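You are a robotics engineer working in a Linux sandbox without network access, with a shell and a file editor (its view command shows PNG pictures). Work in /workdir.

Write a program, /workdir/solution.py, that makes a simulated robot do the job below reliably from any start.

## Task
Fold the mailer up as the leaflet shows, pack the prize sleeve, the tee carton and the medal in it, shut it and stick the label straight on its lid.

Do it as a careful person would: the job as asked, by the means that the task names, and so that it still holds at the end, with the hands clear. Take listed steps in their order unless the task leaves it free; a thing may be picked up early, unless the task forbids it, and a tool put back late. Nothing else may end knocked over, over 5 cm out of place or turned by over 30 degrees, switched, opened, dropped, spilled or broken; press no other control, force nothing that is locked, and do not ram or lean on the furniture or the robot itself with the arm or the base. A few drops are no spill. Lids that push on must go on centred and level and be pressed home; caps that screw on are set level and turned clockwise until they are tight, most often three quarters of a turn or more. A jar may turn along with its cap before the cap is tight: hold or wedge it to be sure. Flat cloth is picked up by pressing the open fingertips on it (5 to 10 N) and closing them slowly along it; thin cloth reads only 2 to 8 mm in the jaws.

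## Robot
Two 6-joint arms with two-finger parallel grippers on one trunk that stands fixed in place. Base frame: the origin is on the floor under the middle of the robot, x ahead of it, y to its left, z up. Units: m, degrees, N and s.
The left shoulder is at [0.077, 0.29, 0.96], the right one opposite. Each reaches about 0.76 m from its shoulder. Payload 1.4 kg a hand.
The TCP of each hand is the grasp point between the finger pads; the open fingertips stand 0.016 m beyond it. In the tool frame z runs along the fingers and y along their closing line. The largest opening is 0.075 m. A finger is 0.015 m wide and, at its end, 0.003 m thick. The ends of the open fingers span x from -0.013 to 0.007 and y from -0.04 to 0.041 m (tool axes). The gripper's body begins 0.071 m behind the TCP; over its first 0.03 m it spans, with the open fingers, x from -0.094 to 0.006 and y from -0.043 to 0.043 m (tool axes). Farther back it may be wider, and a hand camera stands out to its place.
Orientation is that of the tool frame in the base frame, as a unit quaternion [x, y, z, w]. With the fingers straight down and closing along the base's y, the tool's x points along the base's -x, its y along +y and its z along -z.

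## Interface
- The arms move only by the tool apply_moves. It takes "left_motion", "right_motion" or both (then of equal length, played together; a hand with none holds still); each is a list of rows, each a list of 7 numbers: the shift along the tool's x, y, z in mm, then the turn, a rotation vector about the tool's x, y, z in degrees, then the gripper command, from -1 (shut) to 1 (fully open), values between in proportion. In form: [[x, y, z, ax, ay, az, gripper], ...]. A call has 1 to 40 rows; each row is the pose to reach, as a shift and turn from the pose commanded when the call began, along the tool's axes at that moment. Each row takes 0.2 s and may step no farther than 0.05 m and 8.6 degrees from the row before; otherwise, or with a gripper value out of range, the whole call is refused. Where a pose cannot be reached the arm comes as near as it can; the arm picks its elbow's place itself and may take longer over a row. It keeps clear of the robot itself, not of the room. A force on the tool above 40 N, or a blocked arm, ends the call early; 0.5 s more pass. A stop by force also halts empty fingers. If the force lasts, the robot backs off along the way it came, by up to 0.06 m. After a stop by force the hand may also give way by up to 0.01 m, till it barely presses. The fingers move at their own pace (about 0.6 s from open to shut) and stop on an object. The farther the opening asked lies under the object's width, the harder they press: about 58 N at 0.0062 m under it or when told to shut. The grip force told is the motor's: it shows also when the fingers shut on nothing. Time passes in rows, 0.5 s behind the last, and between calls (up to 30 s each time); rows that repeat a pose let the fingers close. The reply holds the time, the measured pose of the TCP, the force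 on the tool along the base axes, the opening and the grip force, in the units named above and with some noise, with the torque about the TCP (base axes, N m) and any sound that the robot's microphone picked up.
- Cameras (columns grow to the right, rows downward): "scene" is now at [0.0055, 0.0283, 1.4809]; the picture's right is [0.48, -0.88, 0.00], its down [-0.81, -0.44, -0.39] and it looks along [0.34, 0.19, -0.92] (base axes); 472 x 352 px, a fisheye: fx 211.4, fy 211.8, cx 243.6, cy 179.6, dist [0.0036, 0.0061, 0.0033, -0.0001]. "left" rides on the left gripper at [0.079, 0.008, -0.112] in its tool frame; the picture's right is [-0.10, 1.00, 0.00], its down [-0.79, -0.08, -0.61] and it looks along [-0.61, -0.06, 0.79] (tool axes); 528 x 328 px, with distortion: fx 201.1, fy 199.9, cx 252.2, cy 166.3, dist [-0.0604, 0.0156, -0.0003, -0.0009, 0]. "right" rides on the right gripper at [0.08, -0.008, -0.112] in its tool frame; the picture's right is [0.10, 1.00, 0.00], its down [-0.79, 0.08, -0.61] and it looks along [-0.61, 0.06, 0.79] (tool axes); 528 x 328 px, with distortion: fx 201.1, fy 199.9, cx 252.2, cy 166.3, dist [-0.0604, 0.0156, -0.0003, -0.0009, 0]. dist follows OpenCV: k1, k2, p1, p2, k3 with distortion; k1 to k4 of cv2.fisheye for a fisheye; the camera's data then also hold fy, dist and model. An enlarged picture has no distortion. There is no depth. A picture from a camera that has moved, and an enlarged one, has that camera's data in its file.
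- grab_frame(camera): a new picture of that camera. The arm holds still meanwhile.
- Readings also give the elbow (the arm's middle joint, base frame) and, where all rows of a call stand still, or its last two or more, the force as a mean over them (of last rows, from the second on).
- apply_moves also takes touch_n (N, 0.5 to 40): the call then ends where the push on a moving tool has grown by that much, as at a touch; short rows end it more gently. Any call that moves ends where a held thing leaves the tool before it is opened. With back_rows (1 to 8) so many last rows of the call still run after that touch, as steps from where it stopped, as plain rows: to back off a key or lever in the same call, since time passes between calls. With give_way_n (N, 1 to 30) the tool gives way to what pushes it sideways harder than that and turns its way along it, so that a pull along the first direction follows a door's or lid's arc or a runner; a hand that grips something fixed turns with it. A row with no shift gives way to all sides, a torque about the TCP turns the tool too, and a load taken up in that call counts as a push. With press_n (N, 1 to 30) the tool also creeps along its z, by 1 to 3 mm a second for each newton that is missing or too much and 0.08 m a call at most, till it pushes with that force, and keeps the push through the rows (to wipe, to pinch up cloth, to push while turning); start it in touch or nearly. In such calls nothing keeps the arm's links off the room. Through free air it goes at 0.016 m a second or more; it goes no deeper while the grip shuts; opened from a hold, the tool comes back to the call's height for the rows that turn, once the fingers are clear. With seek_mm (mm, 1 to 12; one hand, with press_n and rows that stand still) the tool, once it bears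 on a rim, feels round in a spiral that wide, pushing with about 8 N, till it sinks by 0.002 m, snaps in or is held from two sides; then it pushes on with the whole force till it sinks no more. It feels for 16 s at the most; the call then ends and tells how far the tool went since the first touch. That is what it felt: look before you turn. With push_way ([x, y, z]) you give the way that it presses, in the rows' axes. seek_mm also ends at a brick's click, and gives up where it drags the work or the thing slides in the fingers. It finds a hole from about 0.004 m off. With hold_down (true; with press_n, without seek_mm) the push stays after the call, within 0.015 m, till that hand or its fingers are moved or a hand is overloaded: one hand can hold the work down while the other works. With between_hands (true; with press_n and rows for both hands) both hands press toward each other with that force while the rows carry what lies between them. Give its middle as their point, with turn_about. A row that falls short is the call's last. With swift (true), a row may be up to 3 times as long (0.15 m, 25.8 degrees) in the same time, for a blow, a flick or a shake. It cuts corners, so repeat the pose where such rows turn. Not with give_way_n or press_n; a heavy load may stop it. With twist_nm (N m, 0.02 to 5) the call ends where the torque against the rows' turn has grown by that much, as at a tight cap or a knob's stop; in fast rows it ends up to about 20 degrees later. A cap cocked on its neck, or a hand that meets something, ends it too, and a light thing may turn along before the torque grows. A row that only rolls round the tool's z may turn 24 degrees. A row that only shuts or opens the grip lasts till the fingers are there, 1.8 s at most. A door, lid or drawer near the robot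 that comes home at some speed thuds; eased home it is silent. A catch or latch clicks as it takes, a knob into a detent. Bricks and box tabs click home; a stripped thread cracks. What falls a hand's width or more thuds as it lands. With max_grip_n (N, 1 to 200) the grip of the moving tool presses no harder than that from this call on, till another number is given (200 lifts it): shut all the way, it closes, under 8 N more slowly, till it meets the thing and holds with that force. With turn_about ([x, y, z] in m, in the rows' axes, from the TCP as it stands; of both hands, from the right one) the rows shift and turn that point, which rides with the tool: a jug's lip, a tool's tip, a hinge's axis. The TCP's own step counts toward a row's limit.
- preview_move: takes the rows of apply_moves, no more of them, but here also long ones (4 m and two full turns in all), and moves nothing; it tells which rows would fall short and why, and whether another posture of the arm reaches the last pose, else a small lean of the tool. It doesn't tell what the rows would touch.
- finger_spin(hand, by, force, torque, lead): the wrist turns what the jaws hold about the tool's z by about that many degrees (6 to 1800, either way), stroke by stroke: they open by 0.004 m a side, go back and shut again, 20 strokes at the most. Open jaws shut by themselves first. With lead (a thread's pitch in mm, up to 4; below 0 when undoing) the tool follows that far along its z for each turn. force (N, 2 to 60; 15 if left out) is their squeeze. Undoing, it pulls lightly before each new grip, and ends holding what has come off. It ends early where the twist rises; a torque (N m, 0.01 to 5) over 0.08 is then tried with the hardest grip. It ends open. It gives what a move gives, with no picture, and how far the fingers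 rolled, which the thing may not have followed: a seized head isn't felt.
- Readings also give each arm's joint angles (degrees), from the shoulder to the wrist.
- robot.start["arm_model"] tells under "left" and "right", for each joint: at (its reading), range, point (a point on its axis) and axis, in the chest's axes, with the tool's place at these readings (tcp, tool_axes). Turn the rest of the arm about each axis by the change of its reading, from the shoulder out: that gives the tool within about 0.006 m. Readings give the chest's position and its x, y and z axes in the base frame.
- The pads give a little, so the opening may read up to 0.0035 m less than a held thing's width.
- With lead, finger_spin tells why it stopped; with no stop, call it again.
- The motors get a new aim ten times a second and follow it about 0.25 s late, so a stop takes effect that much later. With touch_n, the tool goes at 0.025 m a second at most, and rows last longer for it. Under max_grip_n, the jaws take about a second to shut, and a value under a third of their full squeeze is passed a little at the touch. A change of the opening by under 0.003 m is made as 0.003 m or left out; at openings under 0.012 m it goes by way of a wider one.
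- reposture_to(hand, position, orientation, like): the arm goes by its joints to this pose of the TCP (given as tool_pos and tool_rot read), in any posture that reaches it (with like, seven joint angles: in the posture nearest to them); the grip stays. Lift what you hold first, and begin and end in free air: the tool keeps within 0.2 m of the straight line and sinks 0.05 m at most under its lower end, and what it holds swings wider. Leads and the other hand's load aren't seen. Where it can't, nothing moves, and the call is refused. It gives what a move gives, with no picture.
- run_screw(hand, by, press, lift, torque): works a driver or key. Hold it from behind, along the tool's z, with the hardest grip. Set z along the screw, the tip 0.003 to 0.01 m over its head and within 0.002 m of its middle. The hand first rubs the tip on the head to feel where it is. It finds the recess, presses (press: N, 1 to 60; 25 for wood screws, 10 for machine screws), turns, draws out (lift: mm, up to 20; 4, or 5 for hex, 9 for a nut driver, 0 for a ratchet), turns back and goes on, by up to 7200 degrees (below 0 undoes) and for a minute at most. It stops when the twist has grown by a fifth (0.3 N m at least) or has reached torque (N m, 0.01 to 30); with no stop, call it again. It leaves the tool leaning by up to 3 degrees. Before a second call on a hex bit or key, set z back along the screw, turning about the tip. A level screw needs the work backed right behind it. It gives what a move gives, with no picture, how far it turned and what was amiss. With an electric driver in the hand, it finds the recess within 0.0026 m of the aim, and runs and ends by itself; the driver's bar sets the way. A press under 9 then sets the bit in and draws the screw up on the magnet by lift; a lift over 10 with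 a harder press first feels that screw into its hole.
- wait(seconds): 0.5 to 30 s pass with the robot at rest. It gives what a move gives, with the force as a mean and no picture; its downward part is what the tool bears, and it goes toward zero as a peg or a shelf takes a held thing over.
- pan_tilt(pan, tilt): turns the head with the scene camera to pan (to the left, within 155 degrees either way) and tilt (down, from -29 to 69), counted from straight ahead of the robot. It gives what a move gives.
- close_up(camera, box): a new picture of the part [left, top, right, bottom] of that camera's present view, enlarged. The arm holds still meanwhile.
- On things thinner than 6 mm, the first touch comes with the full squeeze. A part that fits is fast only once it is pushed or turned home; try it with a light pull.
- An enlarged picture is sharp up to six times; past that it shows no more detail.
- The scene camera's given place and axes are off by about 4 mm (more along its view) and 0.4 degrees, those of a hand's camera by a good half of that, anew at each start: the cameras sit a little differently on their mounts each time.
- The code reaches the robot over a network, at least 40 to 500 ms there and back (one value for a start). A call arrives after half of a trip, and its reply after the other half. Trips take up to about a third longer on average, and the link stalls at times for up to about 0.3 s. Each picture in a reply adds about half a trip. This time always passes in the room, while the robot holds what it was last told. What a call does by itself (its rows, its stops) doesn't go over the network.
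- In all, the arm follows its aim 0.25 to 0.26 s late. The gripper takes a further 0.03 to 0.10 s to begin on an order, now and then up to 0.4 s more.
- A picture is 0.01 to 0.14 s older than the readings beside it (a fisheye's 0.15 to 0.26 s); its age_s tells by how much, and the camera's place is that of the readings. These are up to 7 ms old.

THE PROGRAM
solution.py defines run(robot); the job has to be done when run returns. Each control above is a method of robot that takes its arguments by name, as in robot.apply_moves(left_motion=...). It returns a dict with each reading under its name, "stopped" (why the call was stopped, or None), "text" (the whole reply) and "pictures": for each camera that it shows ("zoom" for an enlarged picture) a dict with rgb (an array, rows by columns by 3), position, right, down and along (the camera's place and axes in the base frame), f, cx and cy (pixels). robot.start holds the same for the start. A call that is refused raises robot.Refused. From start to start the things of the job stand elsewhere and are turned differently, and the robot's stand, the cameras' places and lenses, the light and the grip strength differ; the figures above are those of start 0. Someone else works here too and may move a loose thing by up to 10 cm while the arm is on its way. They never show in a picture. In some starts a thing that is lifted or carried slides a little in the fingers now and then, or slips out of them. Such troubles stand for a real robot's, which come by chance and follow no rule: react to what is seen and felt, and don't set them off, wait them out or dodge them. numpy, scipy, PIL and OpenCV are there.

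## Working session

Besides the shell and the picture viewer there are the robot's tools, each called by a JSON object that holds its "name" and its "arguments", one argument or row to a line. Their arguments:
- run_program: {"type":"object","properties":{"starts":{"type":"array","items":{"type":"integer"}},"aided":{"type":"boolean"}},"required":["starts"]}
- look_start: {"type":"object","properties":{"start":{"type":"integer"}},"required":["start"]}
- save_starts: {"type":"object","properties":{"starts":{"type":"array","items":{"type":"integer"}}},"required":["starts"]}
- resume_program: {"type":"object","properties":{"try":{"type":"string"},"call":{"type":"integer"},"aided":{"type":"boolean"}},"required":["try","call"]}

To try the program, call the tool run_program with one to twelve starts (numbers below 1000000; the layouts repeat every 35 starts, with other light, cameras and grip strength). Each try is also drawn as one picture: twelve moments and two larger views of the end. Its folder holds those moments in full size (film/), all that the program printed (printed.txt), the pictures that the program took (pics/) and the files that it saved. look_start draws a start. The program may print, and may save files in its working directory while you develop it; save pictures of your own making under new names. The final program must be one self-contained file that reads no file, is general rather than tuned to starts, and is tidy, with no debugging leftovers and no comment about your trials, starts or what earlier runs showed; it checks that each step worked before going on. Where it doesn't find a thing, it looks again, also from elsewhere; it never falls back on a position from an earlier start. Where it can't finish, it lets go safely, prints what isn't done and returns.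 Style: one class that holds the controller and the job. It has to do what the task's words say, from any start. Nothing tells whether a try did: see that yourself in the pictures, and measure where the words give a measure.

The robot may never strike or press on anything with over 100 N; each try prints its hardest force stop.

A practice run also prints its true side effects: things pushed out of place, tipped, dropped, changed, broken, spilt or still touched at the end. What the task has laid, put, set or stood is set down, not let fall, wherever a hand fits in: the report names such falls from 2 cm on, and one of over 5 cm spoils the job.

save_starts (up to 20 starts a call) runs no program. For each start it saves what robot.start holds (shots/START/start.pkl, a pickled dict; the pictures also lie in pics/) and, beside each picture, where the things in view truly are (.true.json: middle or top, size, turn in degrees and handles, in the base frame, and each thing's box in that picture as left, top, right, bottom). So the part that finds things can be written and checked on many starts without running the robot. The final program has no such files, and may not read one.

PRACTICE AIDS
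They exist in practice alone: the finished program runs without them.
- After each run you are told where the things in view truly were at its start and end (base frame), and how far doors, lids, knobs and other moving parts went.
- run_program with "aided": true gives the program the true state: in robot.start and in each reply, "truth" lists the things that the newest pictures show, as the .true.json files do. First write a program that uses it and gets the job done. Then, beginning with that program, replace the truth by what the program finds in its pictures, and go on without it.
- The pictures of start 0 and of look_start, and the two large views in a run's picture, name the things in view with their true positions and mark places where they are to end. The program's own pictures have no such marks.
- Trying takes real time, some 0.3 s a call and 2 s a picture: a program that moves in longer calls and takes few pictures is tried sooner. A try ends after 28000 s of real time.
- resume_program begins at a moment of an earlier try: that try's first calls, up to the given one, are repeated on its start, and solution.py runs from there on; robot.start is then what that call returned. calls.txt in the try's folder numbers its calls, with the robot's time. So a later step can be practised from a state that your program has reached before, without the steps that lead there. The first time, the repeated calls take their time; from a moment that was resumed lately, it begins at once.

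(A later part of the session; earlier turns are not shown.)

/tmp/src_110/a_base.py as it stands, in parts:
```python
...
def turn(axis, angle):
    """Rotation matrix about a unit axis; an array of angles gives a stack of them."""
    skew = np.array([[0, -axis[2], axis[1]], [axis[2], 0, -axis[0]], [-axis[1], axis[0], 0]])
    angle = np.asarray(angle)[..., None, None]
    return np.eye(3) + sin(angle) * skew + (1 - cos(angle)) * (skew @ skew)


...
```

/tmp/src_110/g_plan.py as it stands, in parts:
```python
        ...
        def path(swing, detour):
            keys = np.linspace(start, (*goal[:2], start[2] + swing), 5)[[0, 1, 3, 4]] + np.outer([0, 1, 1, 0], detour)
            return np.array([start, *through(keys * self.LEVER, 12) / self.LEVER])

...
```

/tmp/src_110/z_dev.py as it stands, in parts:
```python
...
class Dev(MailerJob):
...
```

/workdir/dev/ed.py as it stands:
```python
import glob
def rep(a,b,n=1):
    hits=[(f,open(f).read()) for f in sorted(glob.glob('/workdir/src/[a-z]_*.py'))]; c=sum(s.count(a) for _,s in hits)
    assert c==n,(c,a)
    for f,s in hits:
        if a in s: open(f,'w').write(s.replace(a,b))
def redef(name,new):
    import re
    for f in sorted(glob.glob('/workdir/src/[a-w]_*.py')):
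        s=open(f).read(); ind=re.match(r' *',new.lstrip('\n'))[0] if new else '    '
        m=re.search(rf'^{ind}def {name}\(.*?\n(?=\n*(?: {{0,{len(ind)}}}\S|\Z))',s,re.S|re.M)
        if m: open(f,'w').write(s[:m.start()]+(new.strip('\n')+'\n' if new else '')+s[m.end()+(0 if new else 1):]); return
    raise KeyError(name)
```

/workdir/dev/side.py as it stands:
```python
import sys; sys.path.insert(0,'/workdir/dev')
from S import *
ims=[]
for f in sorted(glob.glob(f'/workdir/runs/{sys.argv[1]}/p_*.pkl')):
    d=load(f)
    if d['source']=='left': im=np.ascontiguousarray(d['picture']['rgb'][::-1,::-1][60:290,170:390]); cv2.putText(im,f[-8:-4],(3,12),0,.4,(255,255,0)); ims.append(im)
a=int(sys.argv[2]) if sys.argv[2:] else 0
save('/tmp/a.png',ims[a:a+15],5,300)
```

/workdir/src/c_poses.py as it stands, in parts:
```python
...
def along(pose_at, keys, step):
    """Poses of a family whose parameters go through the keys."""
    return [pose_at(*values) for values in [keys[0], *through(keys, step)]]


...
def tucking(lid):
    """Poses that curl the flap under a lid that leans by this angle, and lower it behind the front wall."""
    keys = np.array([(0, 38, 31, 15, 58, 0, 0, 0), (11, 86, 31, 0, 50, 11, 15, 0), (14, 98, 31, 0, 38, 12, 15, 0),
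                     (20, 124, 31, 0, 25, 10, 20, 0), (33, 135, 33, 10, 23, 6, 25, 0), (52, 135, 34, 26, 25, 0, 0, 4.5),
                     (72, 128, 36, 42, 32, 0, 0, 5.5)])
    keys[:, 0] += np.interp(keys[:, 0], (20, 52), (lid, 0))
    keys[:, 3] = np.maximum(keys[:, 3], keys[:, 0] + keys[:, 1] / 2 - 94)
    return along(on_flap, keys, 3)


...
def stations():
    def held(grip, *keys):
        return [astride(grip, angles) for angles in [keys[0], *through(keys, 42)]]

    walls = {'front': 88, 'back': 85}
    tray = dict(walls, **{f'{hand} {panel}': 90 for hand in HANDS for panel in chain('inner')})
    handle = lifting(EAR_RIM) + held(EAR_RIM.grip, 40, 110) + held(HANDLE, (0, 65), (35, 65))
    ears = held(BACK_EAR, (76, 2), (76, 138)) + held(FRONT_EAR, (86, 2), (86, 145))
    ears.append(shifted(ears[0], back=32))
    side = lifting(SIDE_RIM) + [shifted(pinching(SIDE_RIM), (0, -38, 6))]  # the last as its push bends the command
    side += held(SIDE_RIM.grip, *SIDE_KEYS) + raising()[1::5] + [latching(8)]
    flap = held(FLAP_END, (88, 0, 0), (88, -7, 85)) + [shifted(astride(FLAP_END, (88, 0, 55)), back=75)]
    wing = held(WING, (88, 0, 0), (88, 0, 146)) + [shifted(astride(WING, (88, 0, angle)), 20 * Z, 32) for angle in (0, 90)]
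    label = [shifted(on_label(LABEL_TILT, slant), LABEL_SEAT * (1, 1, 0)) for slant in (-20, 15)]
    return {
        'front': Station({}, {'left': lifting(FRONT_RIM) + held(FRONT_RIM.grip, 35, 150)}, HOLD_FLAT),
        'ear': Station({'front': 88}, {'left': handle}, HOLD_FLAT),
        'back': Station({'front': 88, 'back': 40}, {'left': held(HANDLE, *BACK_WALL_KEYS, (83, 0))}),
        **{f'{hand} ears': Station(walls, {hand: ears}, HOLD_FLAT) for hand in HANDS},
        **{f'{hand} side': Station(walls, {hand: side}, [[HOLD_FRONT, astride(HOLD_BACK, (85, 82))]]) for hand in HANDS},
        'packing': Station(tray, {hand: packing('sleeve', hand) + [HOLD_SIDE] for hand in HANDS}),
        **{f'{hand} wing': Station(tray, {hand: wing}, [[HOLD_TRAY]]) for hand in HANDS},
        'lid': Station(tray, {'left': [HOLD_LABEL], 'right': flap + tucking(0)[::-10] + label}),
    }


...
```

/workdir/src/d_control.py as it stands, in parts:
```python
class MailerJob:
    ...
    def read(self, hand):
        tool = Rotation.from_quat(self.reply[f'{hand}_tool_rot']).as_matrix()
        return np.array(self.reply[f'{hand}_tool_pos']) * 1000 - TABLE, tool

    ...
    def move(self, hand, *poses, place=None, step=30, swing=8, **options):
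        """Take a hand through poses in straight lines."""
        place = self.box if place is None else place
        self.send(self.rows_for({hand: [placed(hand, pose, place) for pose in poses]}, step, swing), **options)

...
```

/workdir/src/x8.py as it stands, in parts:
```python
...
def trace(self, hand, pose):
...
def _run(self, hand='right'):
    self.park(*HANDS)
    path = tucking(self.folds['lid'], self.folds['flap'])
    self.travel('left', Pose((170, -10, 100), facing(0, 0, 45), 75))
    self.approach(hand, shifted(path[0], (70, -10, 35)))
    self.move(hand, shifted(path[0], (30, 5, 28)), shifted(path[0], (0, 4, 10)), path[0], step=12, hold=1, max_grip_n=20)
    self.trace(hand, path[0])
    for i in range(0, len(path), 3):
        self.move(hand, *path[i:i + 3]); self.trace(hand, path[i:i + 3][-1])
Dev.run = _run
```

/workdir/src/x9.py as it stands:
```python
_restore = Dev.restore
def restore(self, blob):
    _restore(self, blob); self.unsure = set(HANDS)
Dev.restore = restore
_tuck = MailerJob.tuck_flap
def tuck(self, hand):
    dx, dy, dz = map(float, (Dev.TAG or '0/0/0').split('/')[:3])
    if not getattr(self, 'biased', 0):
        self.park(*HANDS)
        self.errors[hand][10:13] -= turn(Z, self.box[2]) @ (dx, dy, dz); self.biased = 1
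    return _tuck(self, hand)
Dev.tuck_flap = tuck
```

{"name": "resume_program", "arguments": {
  "try": "110_start157",
  "call": 552
}}

```text
start 157: the program ran to its end; ended at 1515 s after 19 calls; force stops 0; side effects: none; picture: runs/115_start157/film.png
truly, at the start (base frame, m): mailer middle [0.467, 0.063, 0.741], turned 16.0 degrees; prize sleeve middle [0.584, 0.356, 0.761], turned 58.0 degrees; mailer inside top [0.466, 0.067, 0.743], turned 16.0 degrees; tee carton middle [0.414, 0.441, 0.749], turned -123.0 degrees; medal middle [0.408, -0.268, 0.749], turned 116.0 degrees; label middle [0.508, -0.14, 0.804], turned -90.0 degrees; mailer left lid wing middle [0.335, 0.184, 0.741], turned to 0.0 degrees (shut 90.0, open 0.0); mailer left back ear middle [0.349, 0.107, 0.741], turned to 0.0 degrees (shut 90.0, open 0.0); mailer lid middle [0.424, 0.21, 0.741], turned to -0.0 degrees (shut 90.0, open 0.0); mailer left wall top middle [0.329, 0.022, 0.741], turned to -0.0 degrees (shut 90.0, open 0.0); mailer left inner wall middle [0.299, 0.014, 0.741], turned to -0.0 degrees (shut 90.0, open 0.0); mailer left outer wall middle [0.36, 0.031, 0.741], turned to -0.0 degrees (shut 90.0, open 0.0); mailer tuck flap middle [0.404, 0.279, 0.741], turned to -0.0 degrees (shut 90.0, open 0.0); mailer back wall middle [0.445, 0.137, 0.741], turned to -0.0 degrees (shut 90.0, open 0.0); mailer left front ear middle [0.391, -0.039, 0.741], turned to -0.0 degrees (shut 90.0, open 0.0); mailer right lid wing middle [0.513, 0.236, 0.741], turned to 0.0 degrees (shut 90.0, open 0.0)
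truly, at the end (base frame, m): mailer middle [0.431, 0.046, 0.741], turned -71.0 degrees; prize sleeve middle [0.421, 0.081, 0.764], turned 19.0 degrees; medal middle [0.435, 0.027, 0.77], turned -161.0 degrees; label middle [0.508, -0.14, 0.804], turned -90.0 degrees; mailer left wall top middle [0.405, 0.122, 0.798], turned to 94.8 degrees (shut 90.0, open 0.0); mailer left lid wing middle [0.405, 0.114, 0.809], turned to 88.0 degrees (shut 90.0, open 0.0); mailer left outer wall middle [0.404, 0.125, 0.77], turned to 89.5 degrees (shut 90.0, open 0.0); mailer left front ear middle [0.379, 0.113, 0.768], turned to 89.4 degrees (shut 90.0, open 0.0); mailer left inner wall middle [0.406, 0.118, 0.77], turned to 84.5 degrees (shut 90.0, open 0.0)
truly, parts that move: mailer left lid wing turns from 90 (shut) to 0 (open) degrees: 0 at the start, 0 to 88.8 on the way, 88 at the end; mailer left back ear turns from 90 (shut) to 0 (open) degrees: 0 at the start, 0 to 0 on the way, 0 at the end; mailer lid turns from 90 (shut) to 0 (open) degrees: -0 at the start, -0 to 86.4 on the way, 53.6 at the end; mailer left wall top turns from 90 (shut) to 0 (open) degrees: -0 at the start, -0 to 94.8 on the way, 94.8 at the end; mailer left inner wall turns from 90 (shut) to 0 (open) degrees: -0 at the start, -0 to 84.5 on the way, 84.5 at the end; mailer left outer wall turns from 90 (shut) to 0 (open) degrees: -0 at the start, -0 to 89.5 on the way, 89.5 at the end; mailer tuck flap turns from 90 (shut) to 0 (open) degrees: -0 at the start, -0 to 73.2 on the way, 44.7 at the end; mailer back wall turns from 90 (shut) to 0 (open) degrees: -0 at the start, -0 to 91.3 on the way, 91.3 at the end
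retry 571 shutting the lid : the lid stands ajar
halt at 16
```

```bash
cd /workdir; dev/mk x=x9.py from=110_157:552::0/7/-13 stop=17 tries=1
```

```text
(no output)
```

{"name": "resume_program", "arguments": {
  "try": "110_start157",
  "call": 552
}}

```text
start 157: the program ran to its end; ended at 1515 s after 19 calls; force stops 0; side effects: none; picture: runs/116_start157/film.png
truly, at the start (base frame, m): mailer middle [0.467, 0.063, 0.741], turned 16.0 degrees; prize sleeve middle [0.584, 0.356, 0.761], turned 58.0 degrees; mailer inside top [0.466, 0.067, 0.743], turned 16.0 degrees; tee carton middle [0.414, 0.441, 0.749], turned -123.0 degrees; medal middle [0.408, -0.268, 0.749], turned 116.0 degrees; label middle [0.508, -0.14, 0.804], turned -90.0 degrees; mailer left lid wing middle [0.335, 0.184, 0.741], turned to 0.0 degrees (shut 90.0, open 0.0); mailer left back ear middle [0.349, 0.107, 0.741], turned to 0.0 degrees (shut 90.0, open 0.0); mailer lid middle [0.424, 0.21, 0.741], turned to -0.0 degrees (shut 90.0, open 0.0); mailer left wall top middle [0.329, 0.022, 0.741], turned to -0.0 degrees (shut 90.0, open 0.0); mailer left inner wall middle [0.299, 0.014, 0.741], turned to -0.0 degrees (shut 90.0, open 0.0); mailer left outer wall middle [0.36, 0.031, 0.741], turned to -0.0 degrees (shut 90.0, open 0.0); mailer tuck flap middle [0.404, 0.279, 0.741], turned to -0.0 degrees (shut 90.0, open 0.0); mailer back wall middle [0.445, 0.137, 0.741], turned to -0.0 degrees (shut 90.0, open 0.0); mailer left front ear middle [0.391, -0.039, 0.741], turned to -0.0 degrees (shut 90.0, open 0.0); mailer right lid wing middle [0.513, 0.236, 0.741], turned to 0.0 degrees (shut 90.0, open 0.0)
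truly, at the end (base frame, m): mailer middle [0.417, 0.042, 0.741], turned -78.0 degrees; label middle [0.508, -0.14, 0.804], turned -90.0 degrees; mailer left wall top middle [0.4, 0.121, 0.798], turned to 94.8 degrees (shut 90.0, open 0.0); mailer left front ear middle [0.373, 0.115, 0.769], turned to 89.4 degrees (shut 90.0, open 0.0); mailer left outer wall middle [0.399, 0.124, 0.77], turned to 89.5 degrees (shut 90.0, open 0.0); mailer left inner wall middle [0.401, 0.117, 0.77], turned to 84.4 degrees (shut 90.0, open 0.0); mailer left lid wing middle [0.403, 0.113, 0.776], turned to 88.9 degrees (shut 90.0, open 0.0)
truly, parts that move: mailer left lid wing turns from 90 (shut) to 0 (open) degrees: 0 at the start, 0 to 88.9 on the way, 88.9 at the end; mailer left back ear turns from 90 (shut) to 0 (open) degrees: 0 at the start, 0 to 0 on the way, 0 at the end; mailer lid turns from 90 (shut) to 0 (open) degrees: -0 at the start, -0 to 91.5 on the way, 91.4 at the end; mailer left wall top turns from 90 (shut) to 0 (open) degrees: -0 at the start, -0 to 94.8 on the way, 94.8 at the end; mailer left inner wall turns from 90 (shut) to 0 (open) degrees: -0 at the start, -0 to 84.4 on the way, 84.4 at the end; mailer left outer wall turns from 90 (shut) to 0 (open) degrees: -0 at the start, -0 to 89.5 on the way, 89.5 at the end; mailer tuck flap turns from 90 (shut) to 0 (open) degrees: -0 at the start, -0 to 153.6 on the way, 88.2 at the end; mailer back wall turns from 90 (shut) to 0 (open) degrees: -0 at the start, -0 to 91.4 on the way, 91.3 at the end
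halt at 16
```

```bash
cd /workdir; python3 - <<'E'
s=open('src/x8.py').read()
s=s.replace("    path = tucking(self.folds['lid'], self.folds['flap'])\n","    self.errors[hand][10:13] -= turn(Z, self.box[2]) @ list(map(float, Dev.TAG.split('/')))\n    path = tucking(self.folds['lid'] + 1.6 * (self.folds['back'] - 90.5))[:30]\n")
open('src/x8.py','w').write(s)
E
dev/mk x=x8.py from=110_157:552::0/-6/1 stop=17 tries=1
```

```text
(no output)
```

{"name": "resume_program", "arguments": {
  "try": "110_start157",
  "call": 552,
  "aided": true
}}

```text
start 157: the program ran to its end; ended at 1497 s after 27 calls; force stops 0; side effects: pz box lid is still touched; pz box flap is still touched; picture: runs/117_start157/film.png
truly, at the start (base frame, m): mailer middle [0.467, 0.063, 0.741], turned 16.0 degrees; prize sleeve middle [0.584, 0.356, 0.761], turned 58.0 degrees; mailer inside top [0.466, 0.067, 0.743], turned 16.0 degrees; tee carton middle [0.414, 0.441, 0.749], turned -123.0 degrees; medal middle [0.408, -0.268, 0.749], turned 116.0 degrees; label middle [0.508, -0.14, 0.804], turned -90.0 degrees; mailer left lid wing middle [0.335, 0.184, 0.741], turned to 0.0 degrees (shut 90.0, open 0.0); mailer left back ear middle [0.349, 0.107, 0.741], turned to 0.0 degrees (shut 90.0, open 0.0); mailer lid middle [0.424, 0.21, 0.741], turned to -0.0 degrees (shut 90.0, open 0.0); mailer left wall top middle [0.329, 0.022, 0.741], turned to -0.0 degrees (shut 90.0, open 0.0); mailer left inner wall middle [0.299, 0.014, 0.741], turned to -0.0 degrees (shut 90.0, open 0.0); mailer left outer wall middle [0.36, 0.031, 0.741], turned to -0.0 degrees (shut 90.0, open 0.0); mailer tuck flap middle [0.404, 0.279, 0.741], turned to -0.0 degrees (shut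 90.0, open 0.0); mailer back wall middle [0.445, 0.137, 0.741], turned to -0.0 degrees (shut 90.0, open 0.0); mailer left front ear middle [0.391, -0.039, 0.741], turned to -0.0 degrees (shut 90.0, open 0.0); mailer right lid wing middle [0.513, 0.236, 0.741], turned to 0.0 degrees (shut 90.0, open 0.0)
truly, at the end (base frame, m): mailer middle [0.419, 0.042, 0.741], turned -78.0 degrees; prize sleeve middle [0.414, 0.078, 0.764], turned 12.0 degrees; mailer inside top [0.423, 0.043, 0.743], turned -78.0 degrees; tee carton middle [0.432, 0.019, 0.752], turned -168.0 degrees; medal middle [0.421, 0.023, 0.77], turned -168.0 degrees; label middle [0.508, -0.14, 0.804], turned -90.0 degrees; mailer tuck flap middle [0.416, 0.042, 0.878], turned to 98.1 degrees (shut 90.0, open 0.0); mailer lid middle [0.452, 0.049, 0.844], turned to 15.8 degrees (shut 90.0, open 0.0); mailer right lid wing middle [0.448, -0.026, 0.838], turned to 86.0 degrees (shut 90.0, open 0.0); mailer left lid wing middle [0.417, 0.117, 0.838], turned to 86.9 degrees (shut 90.0, open 0.0); mailer right wall top middle [0.436, -0.036, 0.798], turned to 94.0 degrees (shut 90.0, open 0.0); mailer left wall top middle [0.402, 0.121, 0.798], turned to 94.8 degrees (shut 90.0, open 0.0); mailer left outer wall middle [0.401, 0.124, 0.77], turned to 89.5 degrees (shut 90.0, open 0.0); mailer left front ear middle [0.375, 0.115, 0.769], turned to 89.4 degrees (shut 90.0, open 0.0); mailer left inner wall middle [0.403, 0.117, 0.77], turned to 84.4 degrees (shut 90.0, open 0.0); mailer back wall middle [0.466, 0.053, 0.77], turned to 91.3 degrees (shut 90.0, open 0.0)
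truly, parts that move: mailer left lid wing turns from 90 (shut) to 0 (open) degrees: 0 at the start, 0 to 86.9 on the way, 86.9 at the end; mailer left back ear turns from 90 (shut) to 0 (open) degrees: 0 at the start, 0 to 0 on the way, 0 at the end; mailer lid turns from 90 (shut) to 0 (open) degrees: -0 at the start, -0 to 15.8 on the way, 15.8 at the end; mailer left wall top turns from 90 (shut) to 0 (open) degrees: -0 at the start, -0 to 94.8 on the way, 94.8 at the end; mailer left inner wall turns from 90 (shut) to 0 (open) degrees: -0 at the start, -0 to 84.4 on the way, 84.4 at the end; mailer left outer wall turns from 90 (shut) to 0 (open) degrees: -0 at the start, -0 to 89.5 on the way, 89.5 at the end; mailer tuck flap turns from 90 (shut) to 0 (open) degrees: -0 at the start, -0 to 98.1 on the way, 98.1 at the end; mailer back wall turns from 90 (shut) to 0 (open) degrees: -0 at the start, -0 to 91.3 on the way, 91.3 at the end
```

```bash
cd /workdir; grep "L=" runs/117_start157/log.txt | cut -c1-200; python3 dev/side.py 117_start157
```

```text
[559 1472s] L=1 T=53 w=58/58 box [0. 0.] front on flap [18.1 27.4 -9.5] hind on lid [ 17.9  36.7 -40.4] lag [ 0.1 -1.1 -1.6] push [ 0. -0. -0.]
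[561 1474s] L=2 T=53 w=58/57 box [0. 0.] front on flap [18.7 29.8 -5.8] hind on lid [ 18.8  33.6 -36.6] lag [ 0.7 -0.7 -1. ] push [ 0.  -0.  -0.6]
[563 1477s] L=3 T=56 w=55/56 box [0. 0.] front on flap [18.6 28.4 -4.5] hind on lid [ 18.6  26.5 -33.1] lag [ 0.6  2.8 -0.4] push [ 0.  -0.  -1.3]
[565 1479s] L=6 T=62 w=55/54 box [0. 0.] front on flap [19.2 26.7 -1.3] hind on lid [ 19.   15.4 -31.7] lag [ 1.2  1.9 -2.9] push [ 0.   0.  -1.9]
[567 1481s] L=8 T=68 w=52/53 box [0. 0.] front on flap [19.1 26.6  1.4] hind on lid [ 19.3   6.6 -26.7] lag [ 1.1  2.8 -3.4] push [ 0.   0.1 -2.4]
[569 1484s] L=9 T=74 w=52/51 box [0. 0.] front on flap [19.5 27.1  4.1] hind on lid [ 19.5  -2.  -24.4] lag [ 1.5  3.6 -3.7] push [ 0.   0.2 -2.9]
[571 1486s] L=10 T=80 w=52/50 box [0. 0.] front on flap [19.6 28.3  6.5] hind on lid [ 19.8 -10.8 -22.1] lag [ 1.6  3.8 -4. ] push [ 0.   0.3 -3.5]
[573 1489s] L=10 T=89 w=42/43 box [0. 0.] front on flap [19.2 30.4  8.3] hind on lid [ 19.2 -15.5 -10.8] lag [ 1.2  5.4 -5.4] push [ 0.   0.5 -3.7]
[575 1491s] L=12 T=90 w=38/37 box [0. 0.] front on flap [18.8 28.1  8.7] hind on lid [ 18.8 -15.7  -9.4] lag [ 0.8  7.2 -0.9] push [ 0.   0.7 -3.8]
[577 1493s] L=13 T=92 w=33/32 box [ 1.  -0.2] front on flap [17.5 24.6  9. ] hind on lid [ 17.5 -16.5  -7.8] lag [-0.5  9.8  3.3] push [ 0.   0.6 -3.9]
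[579 1496s] L=16 T=98 w=28/28 box [ 1.  -0.2] front on flap [17.4 21.3 10. ] hind on lid [ 17.5 -19.6  -7.1] lag [-0.6 11.   5.3] push [ 0.   0.6 -4.2]
```

View /tmp/a.png

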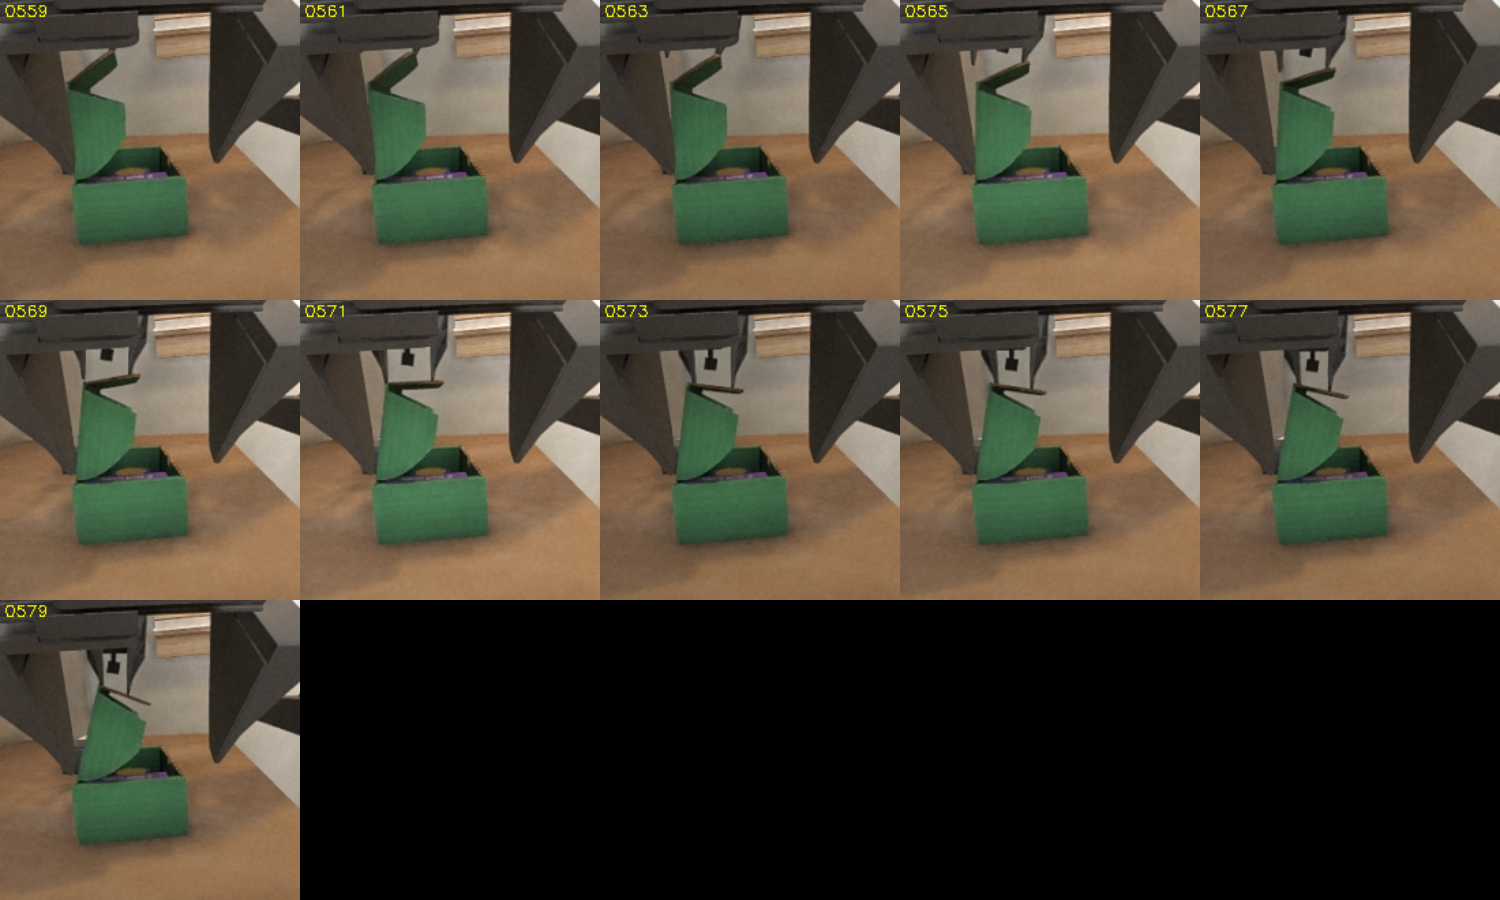

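```bash
cd /workdir; python3 - <<'E'
exec(open('dev/ed.py').read())
rep("return along(on_flap, keys, 3)", "return along(on_flap, keys, 1)")
rep("tucking(0)[::-10]", "tucking(0)[::-30]")
E
dev/mk x=x9.py from=110_157:552::0/-6/1 stop=17 tries=1
```

```text
(no output)
```

{"name": "resume_program", "arguments": {
  "try": "110_start157",
  "call": 552
}}

```text
start 157: the program ran to its end; ended at 1543 s after 25 calls; force stops 0; side effects: none; picture: runs/118_start157/film.png
truly, at the start (base frame, m): mailer middle [0.467, 0.063, 0.741], turned 16.0 degrees; prize sleeve middle [0.584, 0.356, 0.761], turned 58.0 degrees; mailer inside top [0.466, 0.067, 0.743], turned 16.0 degrees; tee carton middle [0.414, 0.441, 0.749], turned -123.0 degrees; medal middle [0.408, -0.268, 0.749], turned 116.0 degrees; label middle [0.508, -0.14, 0.804], turned -90.0 degrees; mailer left lid wing middle [0.335, 0.184, 0.741], turned to 0.0 degrees (shut 90.0, open 0.0); mailer left back ear middle [0.349, 0.107, 0.741], turned to 0.0 degrees (shut 90.0, open 0.0); mailer lid middle [0.424, 0.21, 0.741], turned to -0.0 degrees (shut 90.0, open 0.0); mailer left wall top middle [0.329, 0.022, 0.741], turned to -0.0 degrees (shut 90.0, open 0.0); mailer left inner wall middle [0.299, 0.014, 0.741], turned to -0.0 degrees (shut 90.0, open 0.0); mailer left outer wall middle [0.36, 0.031, 0.741], turned to -0.0 degrees (shut 90.0, open 0.0); mailer tuck flap middle [0.404, 0.279, 0.741], turned to -0.0 degrees (shut 90.0, open 0.0); mailer back wall middle [0.445, 0.137, 0.741], turned to -0.0 degrees (shut 90.0, open 0.0); mailer left front ear middle [0.391, -0.039, 0.741], turned to -0.0 degrees (shut 90.0, open 0.0); mailer right lid wing middle [0.513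, 0.236, 0.741], turned to 0.0 degrees (shut 90.0, open 0.0)
truly, at the end (base frame, m): mailer middle [0.434, 0.048, 0.741], turned -71.0 degrees; prize sleeve middle [0.424, 0.083, 0.764], turned 19.0 degrees; medal middle [0.438, 0.029, 0.77], turned -162.0 degrees; label middle [0.508, -0.14, 0.804], turned -90.0 degrees; mailer left wall top middle [0.409, 0.124, 0.798], turned to 94.8 degrees (shut 90.0, open 0.0); mailer left lid wing middle [0.408, 0.116, 0.809], turned to 88.0 degrees (shut 90.0, open 0.0); mailer left outer wall middle [0.408, 0.127, 0.77], turned to 89.5 degrees (shut 90.0, open 0.0); mailer left front ear middle [0.383, 0.115, 0.768], turned to 89.4 degrees (shut 90.0, open 0.0); mailer left inner wall middle [0.41, 0.12, 0.77], turned to 84.5 degrees (shut 90.0, open 0.0)
truly, parts that move: mailer left lid wing turns from 90 (shut) to 0 (open) degrees: 0 at the start, 0 to 88.8 on the way, 88 at the end; mailer left back ear turns from 90 (shut) to 0 (open) degrees: 0 at the start, 0 to 0 on the way, 0 at the end; mailer lid turns from 90 (shut) to 0 (open) degrees: -0 at the start, -0 to 86.3 on the way, 53.5 at the end; mailer left wall top turns from 90 (shut) to 0 (open) degrees: -0 at the start, -0 to 94.8 on the way, 94.8 at the end; mailer left inner wall turns from 90 (shut) to 0 (open) degrees: -0 at the start, -0 to 84.5 on the way, 84.5 at the end; mailer left outer wall turns from 90 (shut) to 0 (open) degrees: -0 at the start, -0 to 89.5 on the way, 89.5 at the end; mailer tuck flap turns from 90 (shut) to 0 (open) degrees: -0 at the start, -0 to 102.7 on the way, 47.8 at the end; mailer back wall turns from 90 (shut) to 0 (open) degrees: -0 at the start, -0 to 91.4 on the way, 91.3 at the end
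retry 577 shutting the lid : the lid stands ajar
halt at 16
```

```bash
cd /workdir; python3 - <<'E'
s=open('src/x8.py').read()
s=s.replace("[:30]\n","\n").replace("""    self.trace(hand, path[0])
    for i in range(0, len(path), 3):
        self.move(hand, *path[i:i + 3]); self.trace(hand, path[i:i + 3][-1])""","""    self.move(hand, *path[:40])
    for i in range(40, len(path), 7):
        self.move(hand, *path[i:i + 7]); self.trace(hand, path[i:i + 7][-1])""")
open('src/x8.py','w').write(s)
E
dev/mk x=x8.py from=110_157:552::0/-6/1 stop=17 tries=1
```

```text
(no output)
```

{"name": "resume_program", "arguments": {
  "try": "110_start157",
  "call": 552,
  "aided": true
}}

```text
start 157: the program ran to its end; ended at 1532 s after 40 calls; force stops 0; side effects: pz box lid is still touched; pz box flap is still touched; picture: runs/119_start157/film.png
truly, at the start (base frame, m): mailer middle [0.467, 0.063, 0.741], turned 16.0 degrees; prize sleeve middle [0.584, 0.356, 0.761], turned 58.0 degrees; mailer inside top [0.466, 0.067, 0.743], turned 16.0 degrees; tee carton middle [0.414, 0.441, 0.749], turned -123.0 degrees; medal middle [0.408, -0.268, 0.749], turned 116.0 degrees; label middle [0.508, -0.14, 0.804], turned -90.0 degrees; mailer left lid wing middle [0.335, 0.184, 0.741], turned to 0.0 degrees (shut 90.0, open 0.0); mailer left back ear middle [0.349, 0.107, 0.741], turned to 0.0 degrees (shut 90.0, open 0.0); mailer lid middle [0.424, 0.21, 0.741], turned to -0.0 degrees (shut 90.0, open 0.0); mailer left wall top middle [0.329, 0.022, 0.741], turned to -0.0 degrees (shut 90.0, open 0.0); mailer left inner wall middle [0.299, 0.014, 0.741], turned to -0.0 degrees (shut 90.0, open 0.0); mailer left outer wall middle [0.36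, 0.031, 0.741], turned to -0.0 degrees (shut 90.0, open 0.0); mailer tuck flap middle [0.404, 0.279, 0.741], turned to -0.0 degrees (shut 90.0, open 0.0); mailer back wall middle [0.445, 0.137, 0.741], turned to -0.0 degrees (shut 90.0, open 0.0); mailer left front ear middle [0.391, -0.039, 0.741], turned to -0.0 degrees (shut 90.0, open 0.0); mailer right lid wing middle [0.513, 0.236, 0.741], turned to 0.0 degrees (shut 90.0, open 0.0)
truly, at the end (base frame, m): mailer middle [0.433, 0.047, 0.741], turned -73.0 degrees; prize sleeve middle [0.425, 0.083, 0.764], turned 17.0 degrees; mailer inside top [0.437, 0.049, 0.743], turned -73.0 degrees; tee carton middle [0.448, 0.025, 0.752], turned -164.0 degrees; medal middle [0.436, 0.028, 0.77], turned -163.0 degrees; label middle [0.508, -0.14, 0.804], turned -90.0 degrees; mailer tuck flap middle [0.376, 0.03, 0.784], turned to 62.6 degrees (shut 90.0, open 0.0); mailer front wall middle [0.387, 0.033, 0.77], turned to 91.4 degrees (shut 90.0, open 0.0); mailer lid middle [0.434, 0.047, 0.802], turned to 84.6 degrees (shut 90.0, open 0.0); mailer right front ear middle [0.431, -0.037, 0.768], turned to 89.4 degrees (shut 90.0, open 0.0); mailer right lid wing middle [0.453, -0.022, 0.781], turned to 88.7 degrees (shut 90.0, open 0.0); mailer right wall top middle [0.457, -0.029, 0.798], turned to 94.0 degrees (shut 90.0, open 0.0); mailer right inner wall middle [0.456, -0.026, 0.77], turned to 85.3 degrees (shut 90.0, open 0.0); mailer right outer wall middle [0.458, -0.033, 0.77], turned to 89.5 degrees (shut 90.0, open 0.0); mailer left wall top middle [0.41, 0.124, 0.798], turned to 94.8 degrees (shut 90.0, open 0.0); mailer back wall middle [0.48, 0.061, 0.77], turned to 91.4 degrees (shut 90.0, open 0.0)
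truly, parts that move: mailer left lid wing turns from 90 (shut) to 0 (open) degrees: 0 at the start, 0 to 88.7 on the way, 88.7 at the end; mailer left back ear turns from 90 (shut) to 0 (open) degrees: 0 at the start, 0 to 0 on the way, 0 at the end; mailer lid turns from 90 (shut) to 0 (open) degrees: -0 at the start, -0 to 84.6 on the way, 84.6 at the end; mailer left wall top turns from 90 (shut) to 0 (open) degrees: -0 at the start, -0 to 94.8 on the way, 94.8 at the end; mailer left inner wall turns from 90 (shut) to 0 (open) degrees: -0 at the start, -0 to 84.4 on the way, 84.4 at the end; mailer left outer wall turns from 90 (shut) to 0 (open) degrees: -0 at the start, -0 to 89.5 on the way, 89.5 at the end; mailer tuck flap turns from 90 (shut) to 0 (open) degrees: -0 at the start, -0 to 101.2 on the way, 62.6 at the end; mailer back wall turns from 90 (shut) to 0 (open) degrees: -0 at the start, -0 to 91.4 on the way, 91.4 at the end
```

```bash
cd /workdir; grep "L=" runs/119_start157/log.txt | cut -c1-200; python3 dev/side.py 119_start157
```

```text
[561 1484s] L=10 T=79 w=52/50 box [0. 0.] front on flap [19.6 29.3  6. ] hind on lid [ 19.6  -8.3 -21.4] lag [ 1.6  2.7 -4.7] push [ 0.   0.3 -3.3]
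[563 1487s] L=9 T=87 w=46/46 box [0. 0.] front on flap [19.6 30.9  7.5] hind on lid [ 19.8 -13.1 -13.9] lag [ 1.6  4.9 -5.1] push [ 0.   0.4 -3.6]
[565 1490s] L=10 T=89 w=40/40 box [0. 0.] front on flap [19.2 29.1  8.4] hind on lid [ 19.3 -15.1 -10.5] lag [ 1.2  7.1 -3.1] push [ 0.   0.6 -3.8]
[567 1493s] L=12 T=91 w=35/36 box [0. 0.] front on flap [18.5 25.6  9.2] hind on lid [ 18.6 -16.5  -8.7] lag [ 0.5  9.4 -0.7] push [ 0.   0.6 -3.9]
[569 1496s] L=14 T=92 w=32/32 box [ 1.  -0.2] front on flap [17.1 23.8  9.2] hind on lid [ 17.1 -17.   -7.8] lag [-0.9  9.7  2.8] push [ 0.   0.6 -3.9]
[571 1499s] L=16 T=96 w=29/29 box [ 1.  -0.2] front on flap [17.3 22.3  9.9] hind on lid [ 17.3 -19.3  -7.3] lag [-0.7  9.7  4.5] push [ 0.   0.6 -4.1]
[573 1502s] L=20 T=99 w=27/25 box [ 1.  -0.2] front on flap [17.8 20.6 10.5] hind on lid [ 17.9 -22.2  -6.9] lag [-0.2  6.8  4.8] push [ 0.   0.6 -4.4]
[575 1506s] L=29 T=101 w=24/24 box [ 1.  -0.2] front on flap [17.3 19.9 10.4] hind on lid [ 17.4 -24.7  -4.6] lag [-0.7  1.2  4.4] push [ 0.   0.6 -4.5]
[578 1510s] L=54 T=82 w=22/23 box [ 0.6 12.2] front on flap [18.2 13.2 10.3] hind on lid [ 20.1 -24.2  -0.4] lag [  0.2 -18.9  -9.9] push [ 0.   0.7 -4.6]
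[580 1513s] L=62 T=73 w=22/23 box [ 0.6 12.2] front on flap [18.9 11.   9.2] hind on lid [ 20.8 -22.6  -0.6] lag [  0.9 -21.3 -12.7] push [ 0.   0.8 -4.6]
[582 1517s] L=67 T=69 w=25/24 box [ 0.6 12.2] front on flap [19.5 14.4  8.9] hind on lid [ 21.6 -22.6   1.3] lag [  1.5 -23.6 -15.7] push [ 0.   0.7 -4.5]
[584 1520s] L=71 T=66 w=25/25 box [ 0.6 12.2] front on flap [19.7 14.9  7.8] hind on lid [ 21.8 -20.6   1.5] lag [  1.7 -23.9 -15.5] push [ 0.   0.4 -4.5]
[586 1523s] L=76 T=63 w=25/25 box [ 0.6 12.2] front on flap [20.5 15.9  7.4] hind on lid [ 22.3 -19.    2.2] lag [  2.5 -24.1 -16.3] push [ 0.   0.  -4.5]
[588 1526s] L=82 T=60 w=28/28 box [ 0.6 12.2] front on flap [22.4 20.3  3.6] hind on lid [ 24.2 -15.3   2.9] lag [  4.4 -27.4 -18.4] push [ 0.   0.  -4.9]
[590 1529s] L=84 T=56 w=28/30 box [ 0.6 12.2] front on flap [22.4 20.3  6.8] hind on lid [ 24.  -15.9   2.7] lag [  4.4 -23.6 -14.7] push [ 0.   0.  -5.2]
[592 1532s] L=85 T=63 w=31/32 box [-1.  14.5] front on flap [21.6 24.2  6.8] hind on lid [ 23.3 -16.9   2.6] lag [  3.6 -22.5 -10.3] push [ 0.   0.  -5.5]
```

View /tmp/a.png

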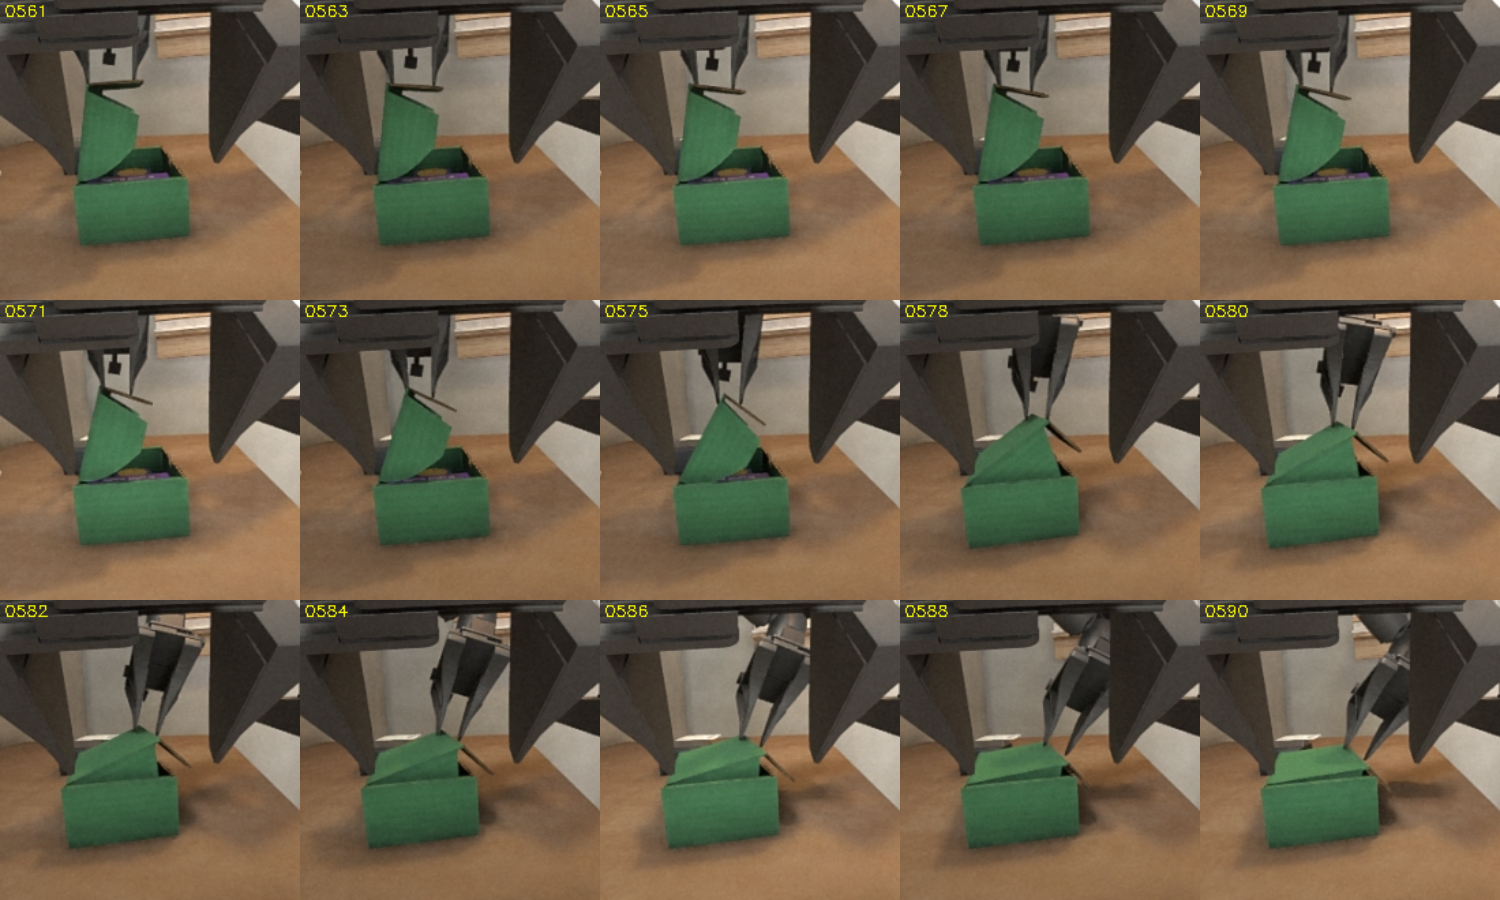

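```bash
cd /workdir; python3 - <<'E'
exec(open('dev/ed.py').read())
rep("""(11, 86, 31, 0, 50, 11, 15, 0), (14, 98, 31, 0, 38, 12, 15, 0),
                     (20, 124, 31, 0, 25, 10, 20, 0), (33, 135, 33, 10, 23, 6, 25, 0), (52, 135, 34, 26, 25, 0, 0, 4.5),
                     (72, 128, 36, 42, 32, 0, 0, 5.5)])""", """(12, 88, 32, 0, 50, 11, 15, 0), (13, 104, 35, 0, 40, 12, 15, 0),
                     (17, 123, 41, 0, 35, 10, 20, 0), (22, 133, 41, 0, 29, 8, 22, 0), (33, 138, 40, 10, 27, 6, 25, 0),
                     (52, 136, 38, 26, 27, 0, 0, 4.5), (72, 128, 37, 42, 32, 0, 0, 5.5)])""")
rep("return along(on_flap, keys, 1)", "return along(on_flap, keys, 2)")
rep("tucking(0)[::-30]", "tucking(0)[::-16]")
E
dev/mk x=x9.py from=110_157:552::0/-6/1 stop=17 tries=1
```

```text
(no output)
```

{"name": "resume_program", "arguments": {
  "try": "110_start157",
  "call": 552
}}

```text
start 157: the program ran to its end; ended at 1524 s after 22 calls; force stops 0; side effects: none; picture: runs/120_start157/film.png
truly, at the start (base frame, m): mailer middle [0.467, 0.063, 0.741], turned 16.0 degrees; prize sleeve middle [0.584, 0.356, 0.761], turned 58.0 degrees; mailer inside top [0.466, 0.067, 0.743], turned 16.0 degrees; tee carton middle [0.414, 0.441, 0.749], turned -123.0 degrees; medal middle [0.408, -0.268, 0.749], turned 116.0 degrees; label middle [0.508, -0.14, 0.804], turned -90.0 degrees; mailer left lid wing middle [0.335, 0.184, 0.741], turned to 0.0 degrees (shut 90.0, open 0.0); mailer left back ear middle [0.349, 0.107, 0.741], turned to 0.0 degrees (shut 90.0, open 0.0); mailer lid middle [0.424, 0.21, 0.741], turned to -0.0 degrees (shut 90.0, open 0.0); mailer left wall top middle [0.329, 0.022, 0.741], turned to -0.0 degrees (shut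 90.0, open 0.0); mailer left inner wall middle [0.299, 0.014, 0.741], turned to -0.0 degrees (shut 90.0, open 0.0); mailer left outer wall middle [0.36, 0.031, 0.741], turned to -0.0 degrees (shut 90.0, open 0.0); mailer tuck flap middle [0.404, 0.279, 0.741], turned to -0.0 degrees (shut 90.0, open 0.0); mailer back wall middle [0.445, 0.137, 0.741], turned to -0.0 degrees (shut 90.0, open 0.0); mailer left front ear middle [0.391, -0.039, 0.741], turned to -0.0 degrees (shut 90.0, open 0.0); mailer right lid wing middle [0.513, 0.236, 0.741], turned to 0.0 degrees (shut 90.0, open 0.0)
truly, at the end (base frame, m): mailer middle [0.413, 0.039, 0.741], turned -80.0 degrees; label middle [0.508, -0.14, 0.804], turned -90.0 degrees; mailer left wall top middle [0.399, 0.118, 0.798], turned to 94.8 degrees (shut 90.0, open 0.0); mailer left front ear middle [0.371, 0.113, 0.769], turned to 89.4 degrees (shut 90.0, open 0.0); mailer left outer wall middle [0.399, 0.121, 0.77], turned to 89.5 degrees (shut 90.0, open 0.0); mailer left inner wall middle [0.4, 0.114, 0.77], turned to 84.4 degrees (shut 90.0, open 0.0); mailer left lid wing middle [0.402, 0.111, 0.776], turned to 88.9 degrees (shut 90.0, open 0.0)
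truly, parts that move: mailer left lid wing turns from 90 (shut) to 0 (open) degrees: 0 at the start, 0 to 88.9 on the way, 88.9 at the end; mailer left back ear turns from 90 (shut) to 0 (open) degrees: 0 at the start, 0 to 0 on the way, 0 at the end; mailer lid turns from 90 (shut) to 0 (open) degrees: -0 at the start, -0 to 91.5 on the way, 91.5 at the end; mailer left wall top turns from 90 (shut) to 0 (open) degrees: -0 at the start, -0 to 94.8 on the way, 94.8 at the end; mailer left inner wall turns from 90 (shut) to 0 (open) degrees: -0 at the start, -0 to 84.4 on the way, 84.4 at the end; mailer left outer wall turns from 90 (shut) to 0 (open) degrees: -0 at the start, -0 to 89.5 on the way, 89.5 at the end; mailer tuck flap turns from 90 (shut) to 0 (open) degrees: -0 at the start, -0 to 129.4 on the way, 88.1 at the end; mailer back wall turns from 90 (shut) to 0 (open) degrees: -0 at the start, -0 to 91.3 on the way, 91.3 at the end
halt at 16
```

```bash
cd /workdir; dev/mk x=x9.py from=110_157:552::0/-5/-15 stop=17 tries=1
```

```text
(no output)
```

{"name": "resume_program", "arguments": {
  "try": "110_start157",
  "call": 552
}}

```text
start 157: the program ran to its end; ended at 1544 s after 37 calls; force stops 0; side effects: none; picture: runs/121_start157/film.png
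truly, at the start (base frame, m): mailer middle [0.467, 0.063, 0.741], turned 16.0 degrees; prize sleeve middle [0.584, 0.356, 0.761], turned 58.0 degrees; mailer inside top [0.466, 0.067, 0.743], turned 16.0 degrees; tee carton middle [0.414, 0.441, 0.749], turned -123.0 degrees; medal middle [0.408, -0.268, 0.749], turned 116.0 degrees; label middle [0.508, -0.14, 0.804], turned -90.0 degrees; mailer left lid wing middle [0.335, 0.184, 0.741], turned to 0.0 degrees (shut 90.0, open 0.0); mailer left back ear middle [0.349, 0.107, 0.741], turned to 0.0 degrees (shut 90.0, open 0.0); mailer lid middle [0.424, 0.21, 0.741], turned to -0.0 degrees (shut 90.0, open 0.0); mailer left wall top middle [0.329, 0.022, 0.741], turned to -0.0 degrees (shut 90.0, open 0.0); mailer left inner wall middle [0.299, 0.014, 0.741], turned to -0.0 degrees (shut 90.0, open 0.0); mailer left outer wall middle [0.36, 0.031, 0.741], turned to -0.0 degrees (shut 90.0, open 0.0); mailer tuck flap middle [0.404, 0.279, 0.741], turned to -0.0 degrees (shut 90.0, open 0.0); mailer back wall middle [0.445, 0.137, 0.741], turned to -0.0 degrees (shut 90.0, open 0.0); mailer left front ear middle [0.391, -0.039, 0.741], turned to -0.0 degrees (shut 90.0, open 0.0); mailer right lid wing middle [0.513, 0.236, 0.741], turned to 0.0 degrees (shut 90.0, open 0.0)
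truly, at the end (base frame, m): mailer middle [0.377, 0.026, 0.741], turned -78.0 degrees; prize sleeve middle [0.373, 0.063, 0.764], turned 12.0 degrees; mailer inside top [0.381, 0.027, 0.743], turned -78.0 degrees; tee carton middle [0.391, 0.002, 0.752], turned -168.0 degrees; medal middle [0.403, 0.01, 0.77], turned -168.0 degrees; label middle [0.508, -0.14, 0.804], turned -90.0 degrees; mailer left lid wing middle [0.377, 0.101, 0.837], turned to 87.0 degrees (shut 90.0, open 0.0); mailer left wall top middle [0.361, 0.105, 0.798], turned to 94.7 degrees (shut 90.0, open 0.0); mailer left outer wall middle [0.36, 0.108, 0.77], turned to 89.5 degrees (shut 90.0, open 0.0); mailer left front ear middle [0.333, 0.099, 0.769], turned to 89.4 degrees (shut 90.0, open 0.0); mailer left inner wall middle [0.362, 0.101, 0.77], turned to 84.5 degrees (shut 90.0, open 0.0)
truly, parts that move: mailer left lid wing turns from 90 (shut) to 0 (open) degrees: 0 at the start, 0 to 87.8 on the way, 87 at the end; mailer left back ear turns from 90 (shut) to 0 (open) degrees: 0 at the start, 0 to 0 on the way, 0 at the end; mailer lid turns from 90 (shut) to 0 (open) degrees: -0 at the start, -0 to 47.2 on the way, 18.7 at the end; mailer left wall top turns from 90 (shut) to 0 (open) degrees: -0 at the start, -0 to 94.8 on the way, 94.7 at the end; mailer left inner wall turns from 90 (shut) to 0 (open) degrees: -0 at the start, -0 to 84.5 on the way, 84.5 at the end; mailer left outer wall turns from 90 (shut) to 0 (open) degrees: -0 at the start, -0 to 89.5 on the way, 89.5 at the end; mailer tuck flap turns from 90 (shut) to 0 (open) degrees: -0 at the start, -0 to 146.6 on the way, 73.3 at the end; mailer back wall turns from 90 (shut) to 0 (open) degrees: -0 at the start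, -0 to 91.4 on the way, 89.7 at the end
retry 589 shutting the lid : the mailer was not recognised
halt at 16
```

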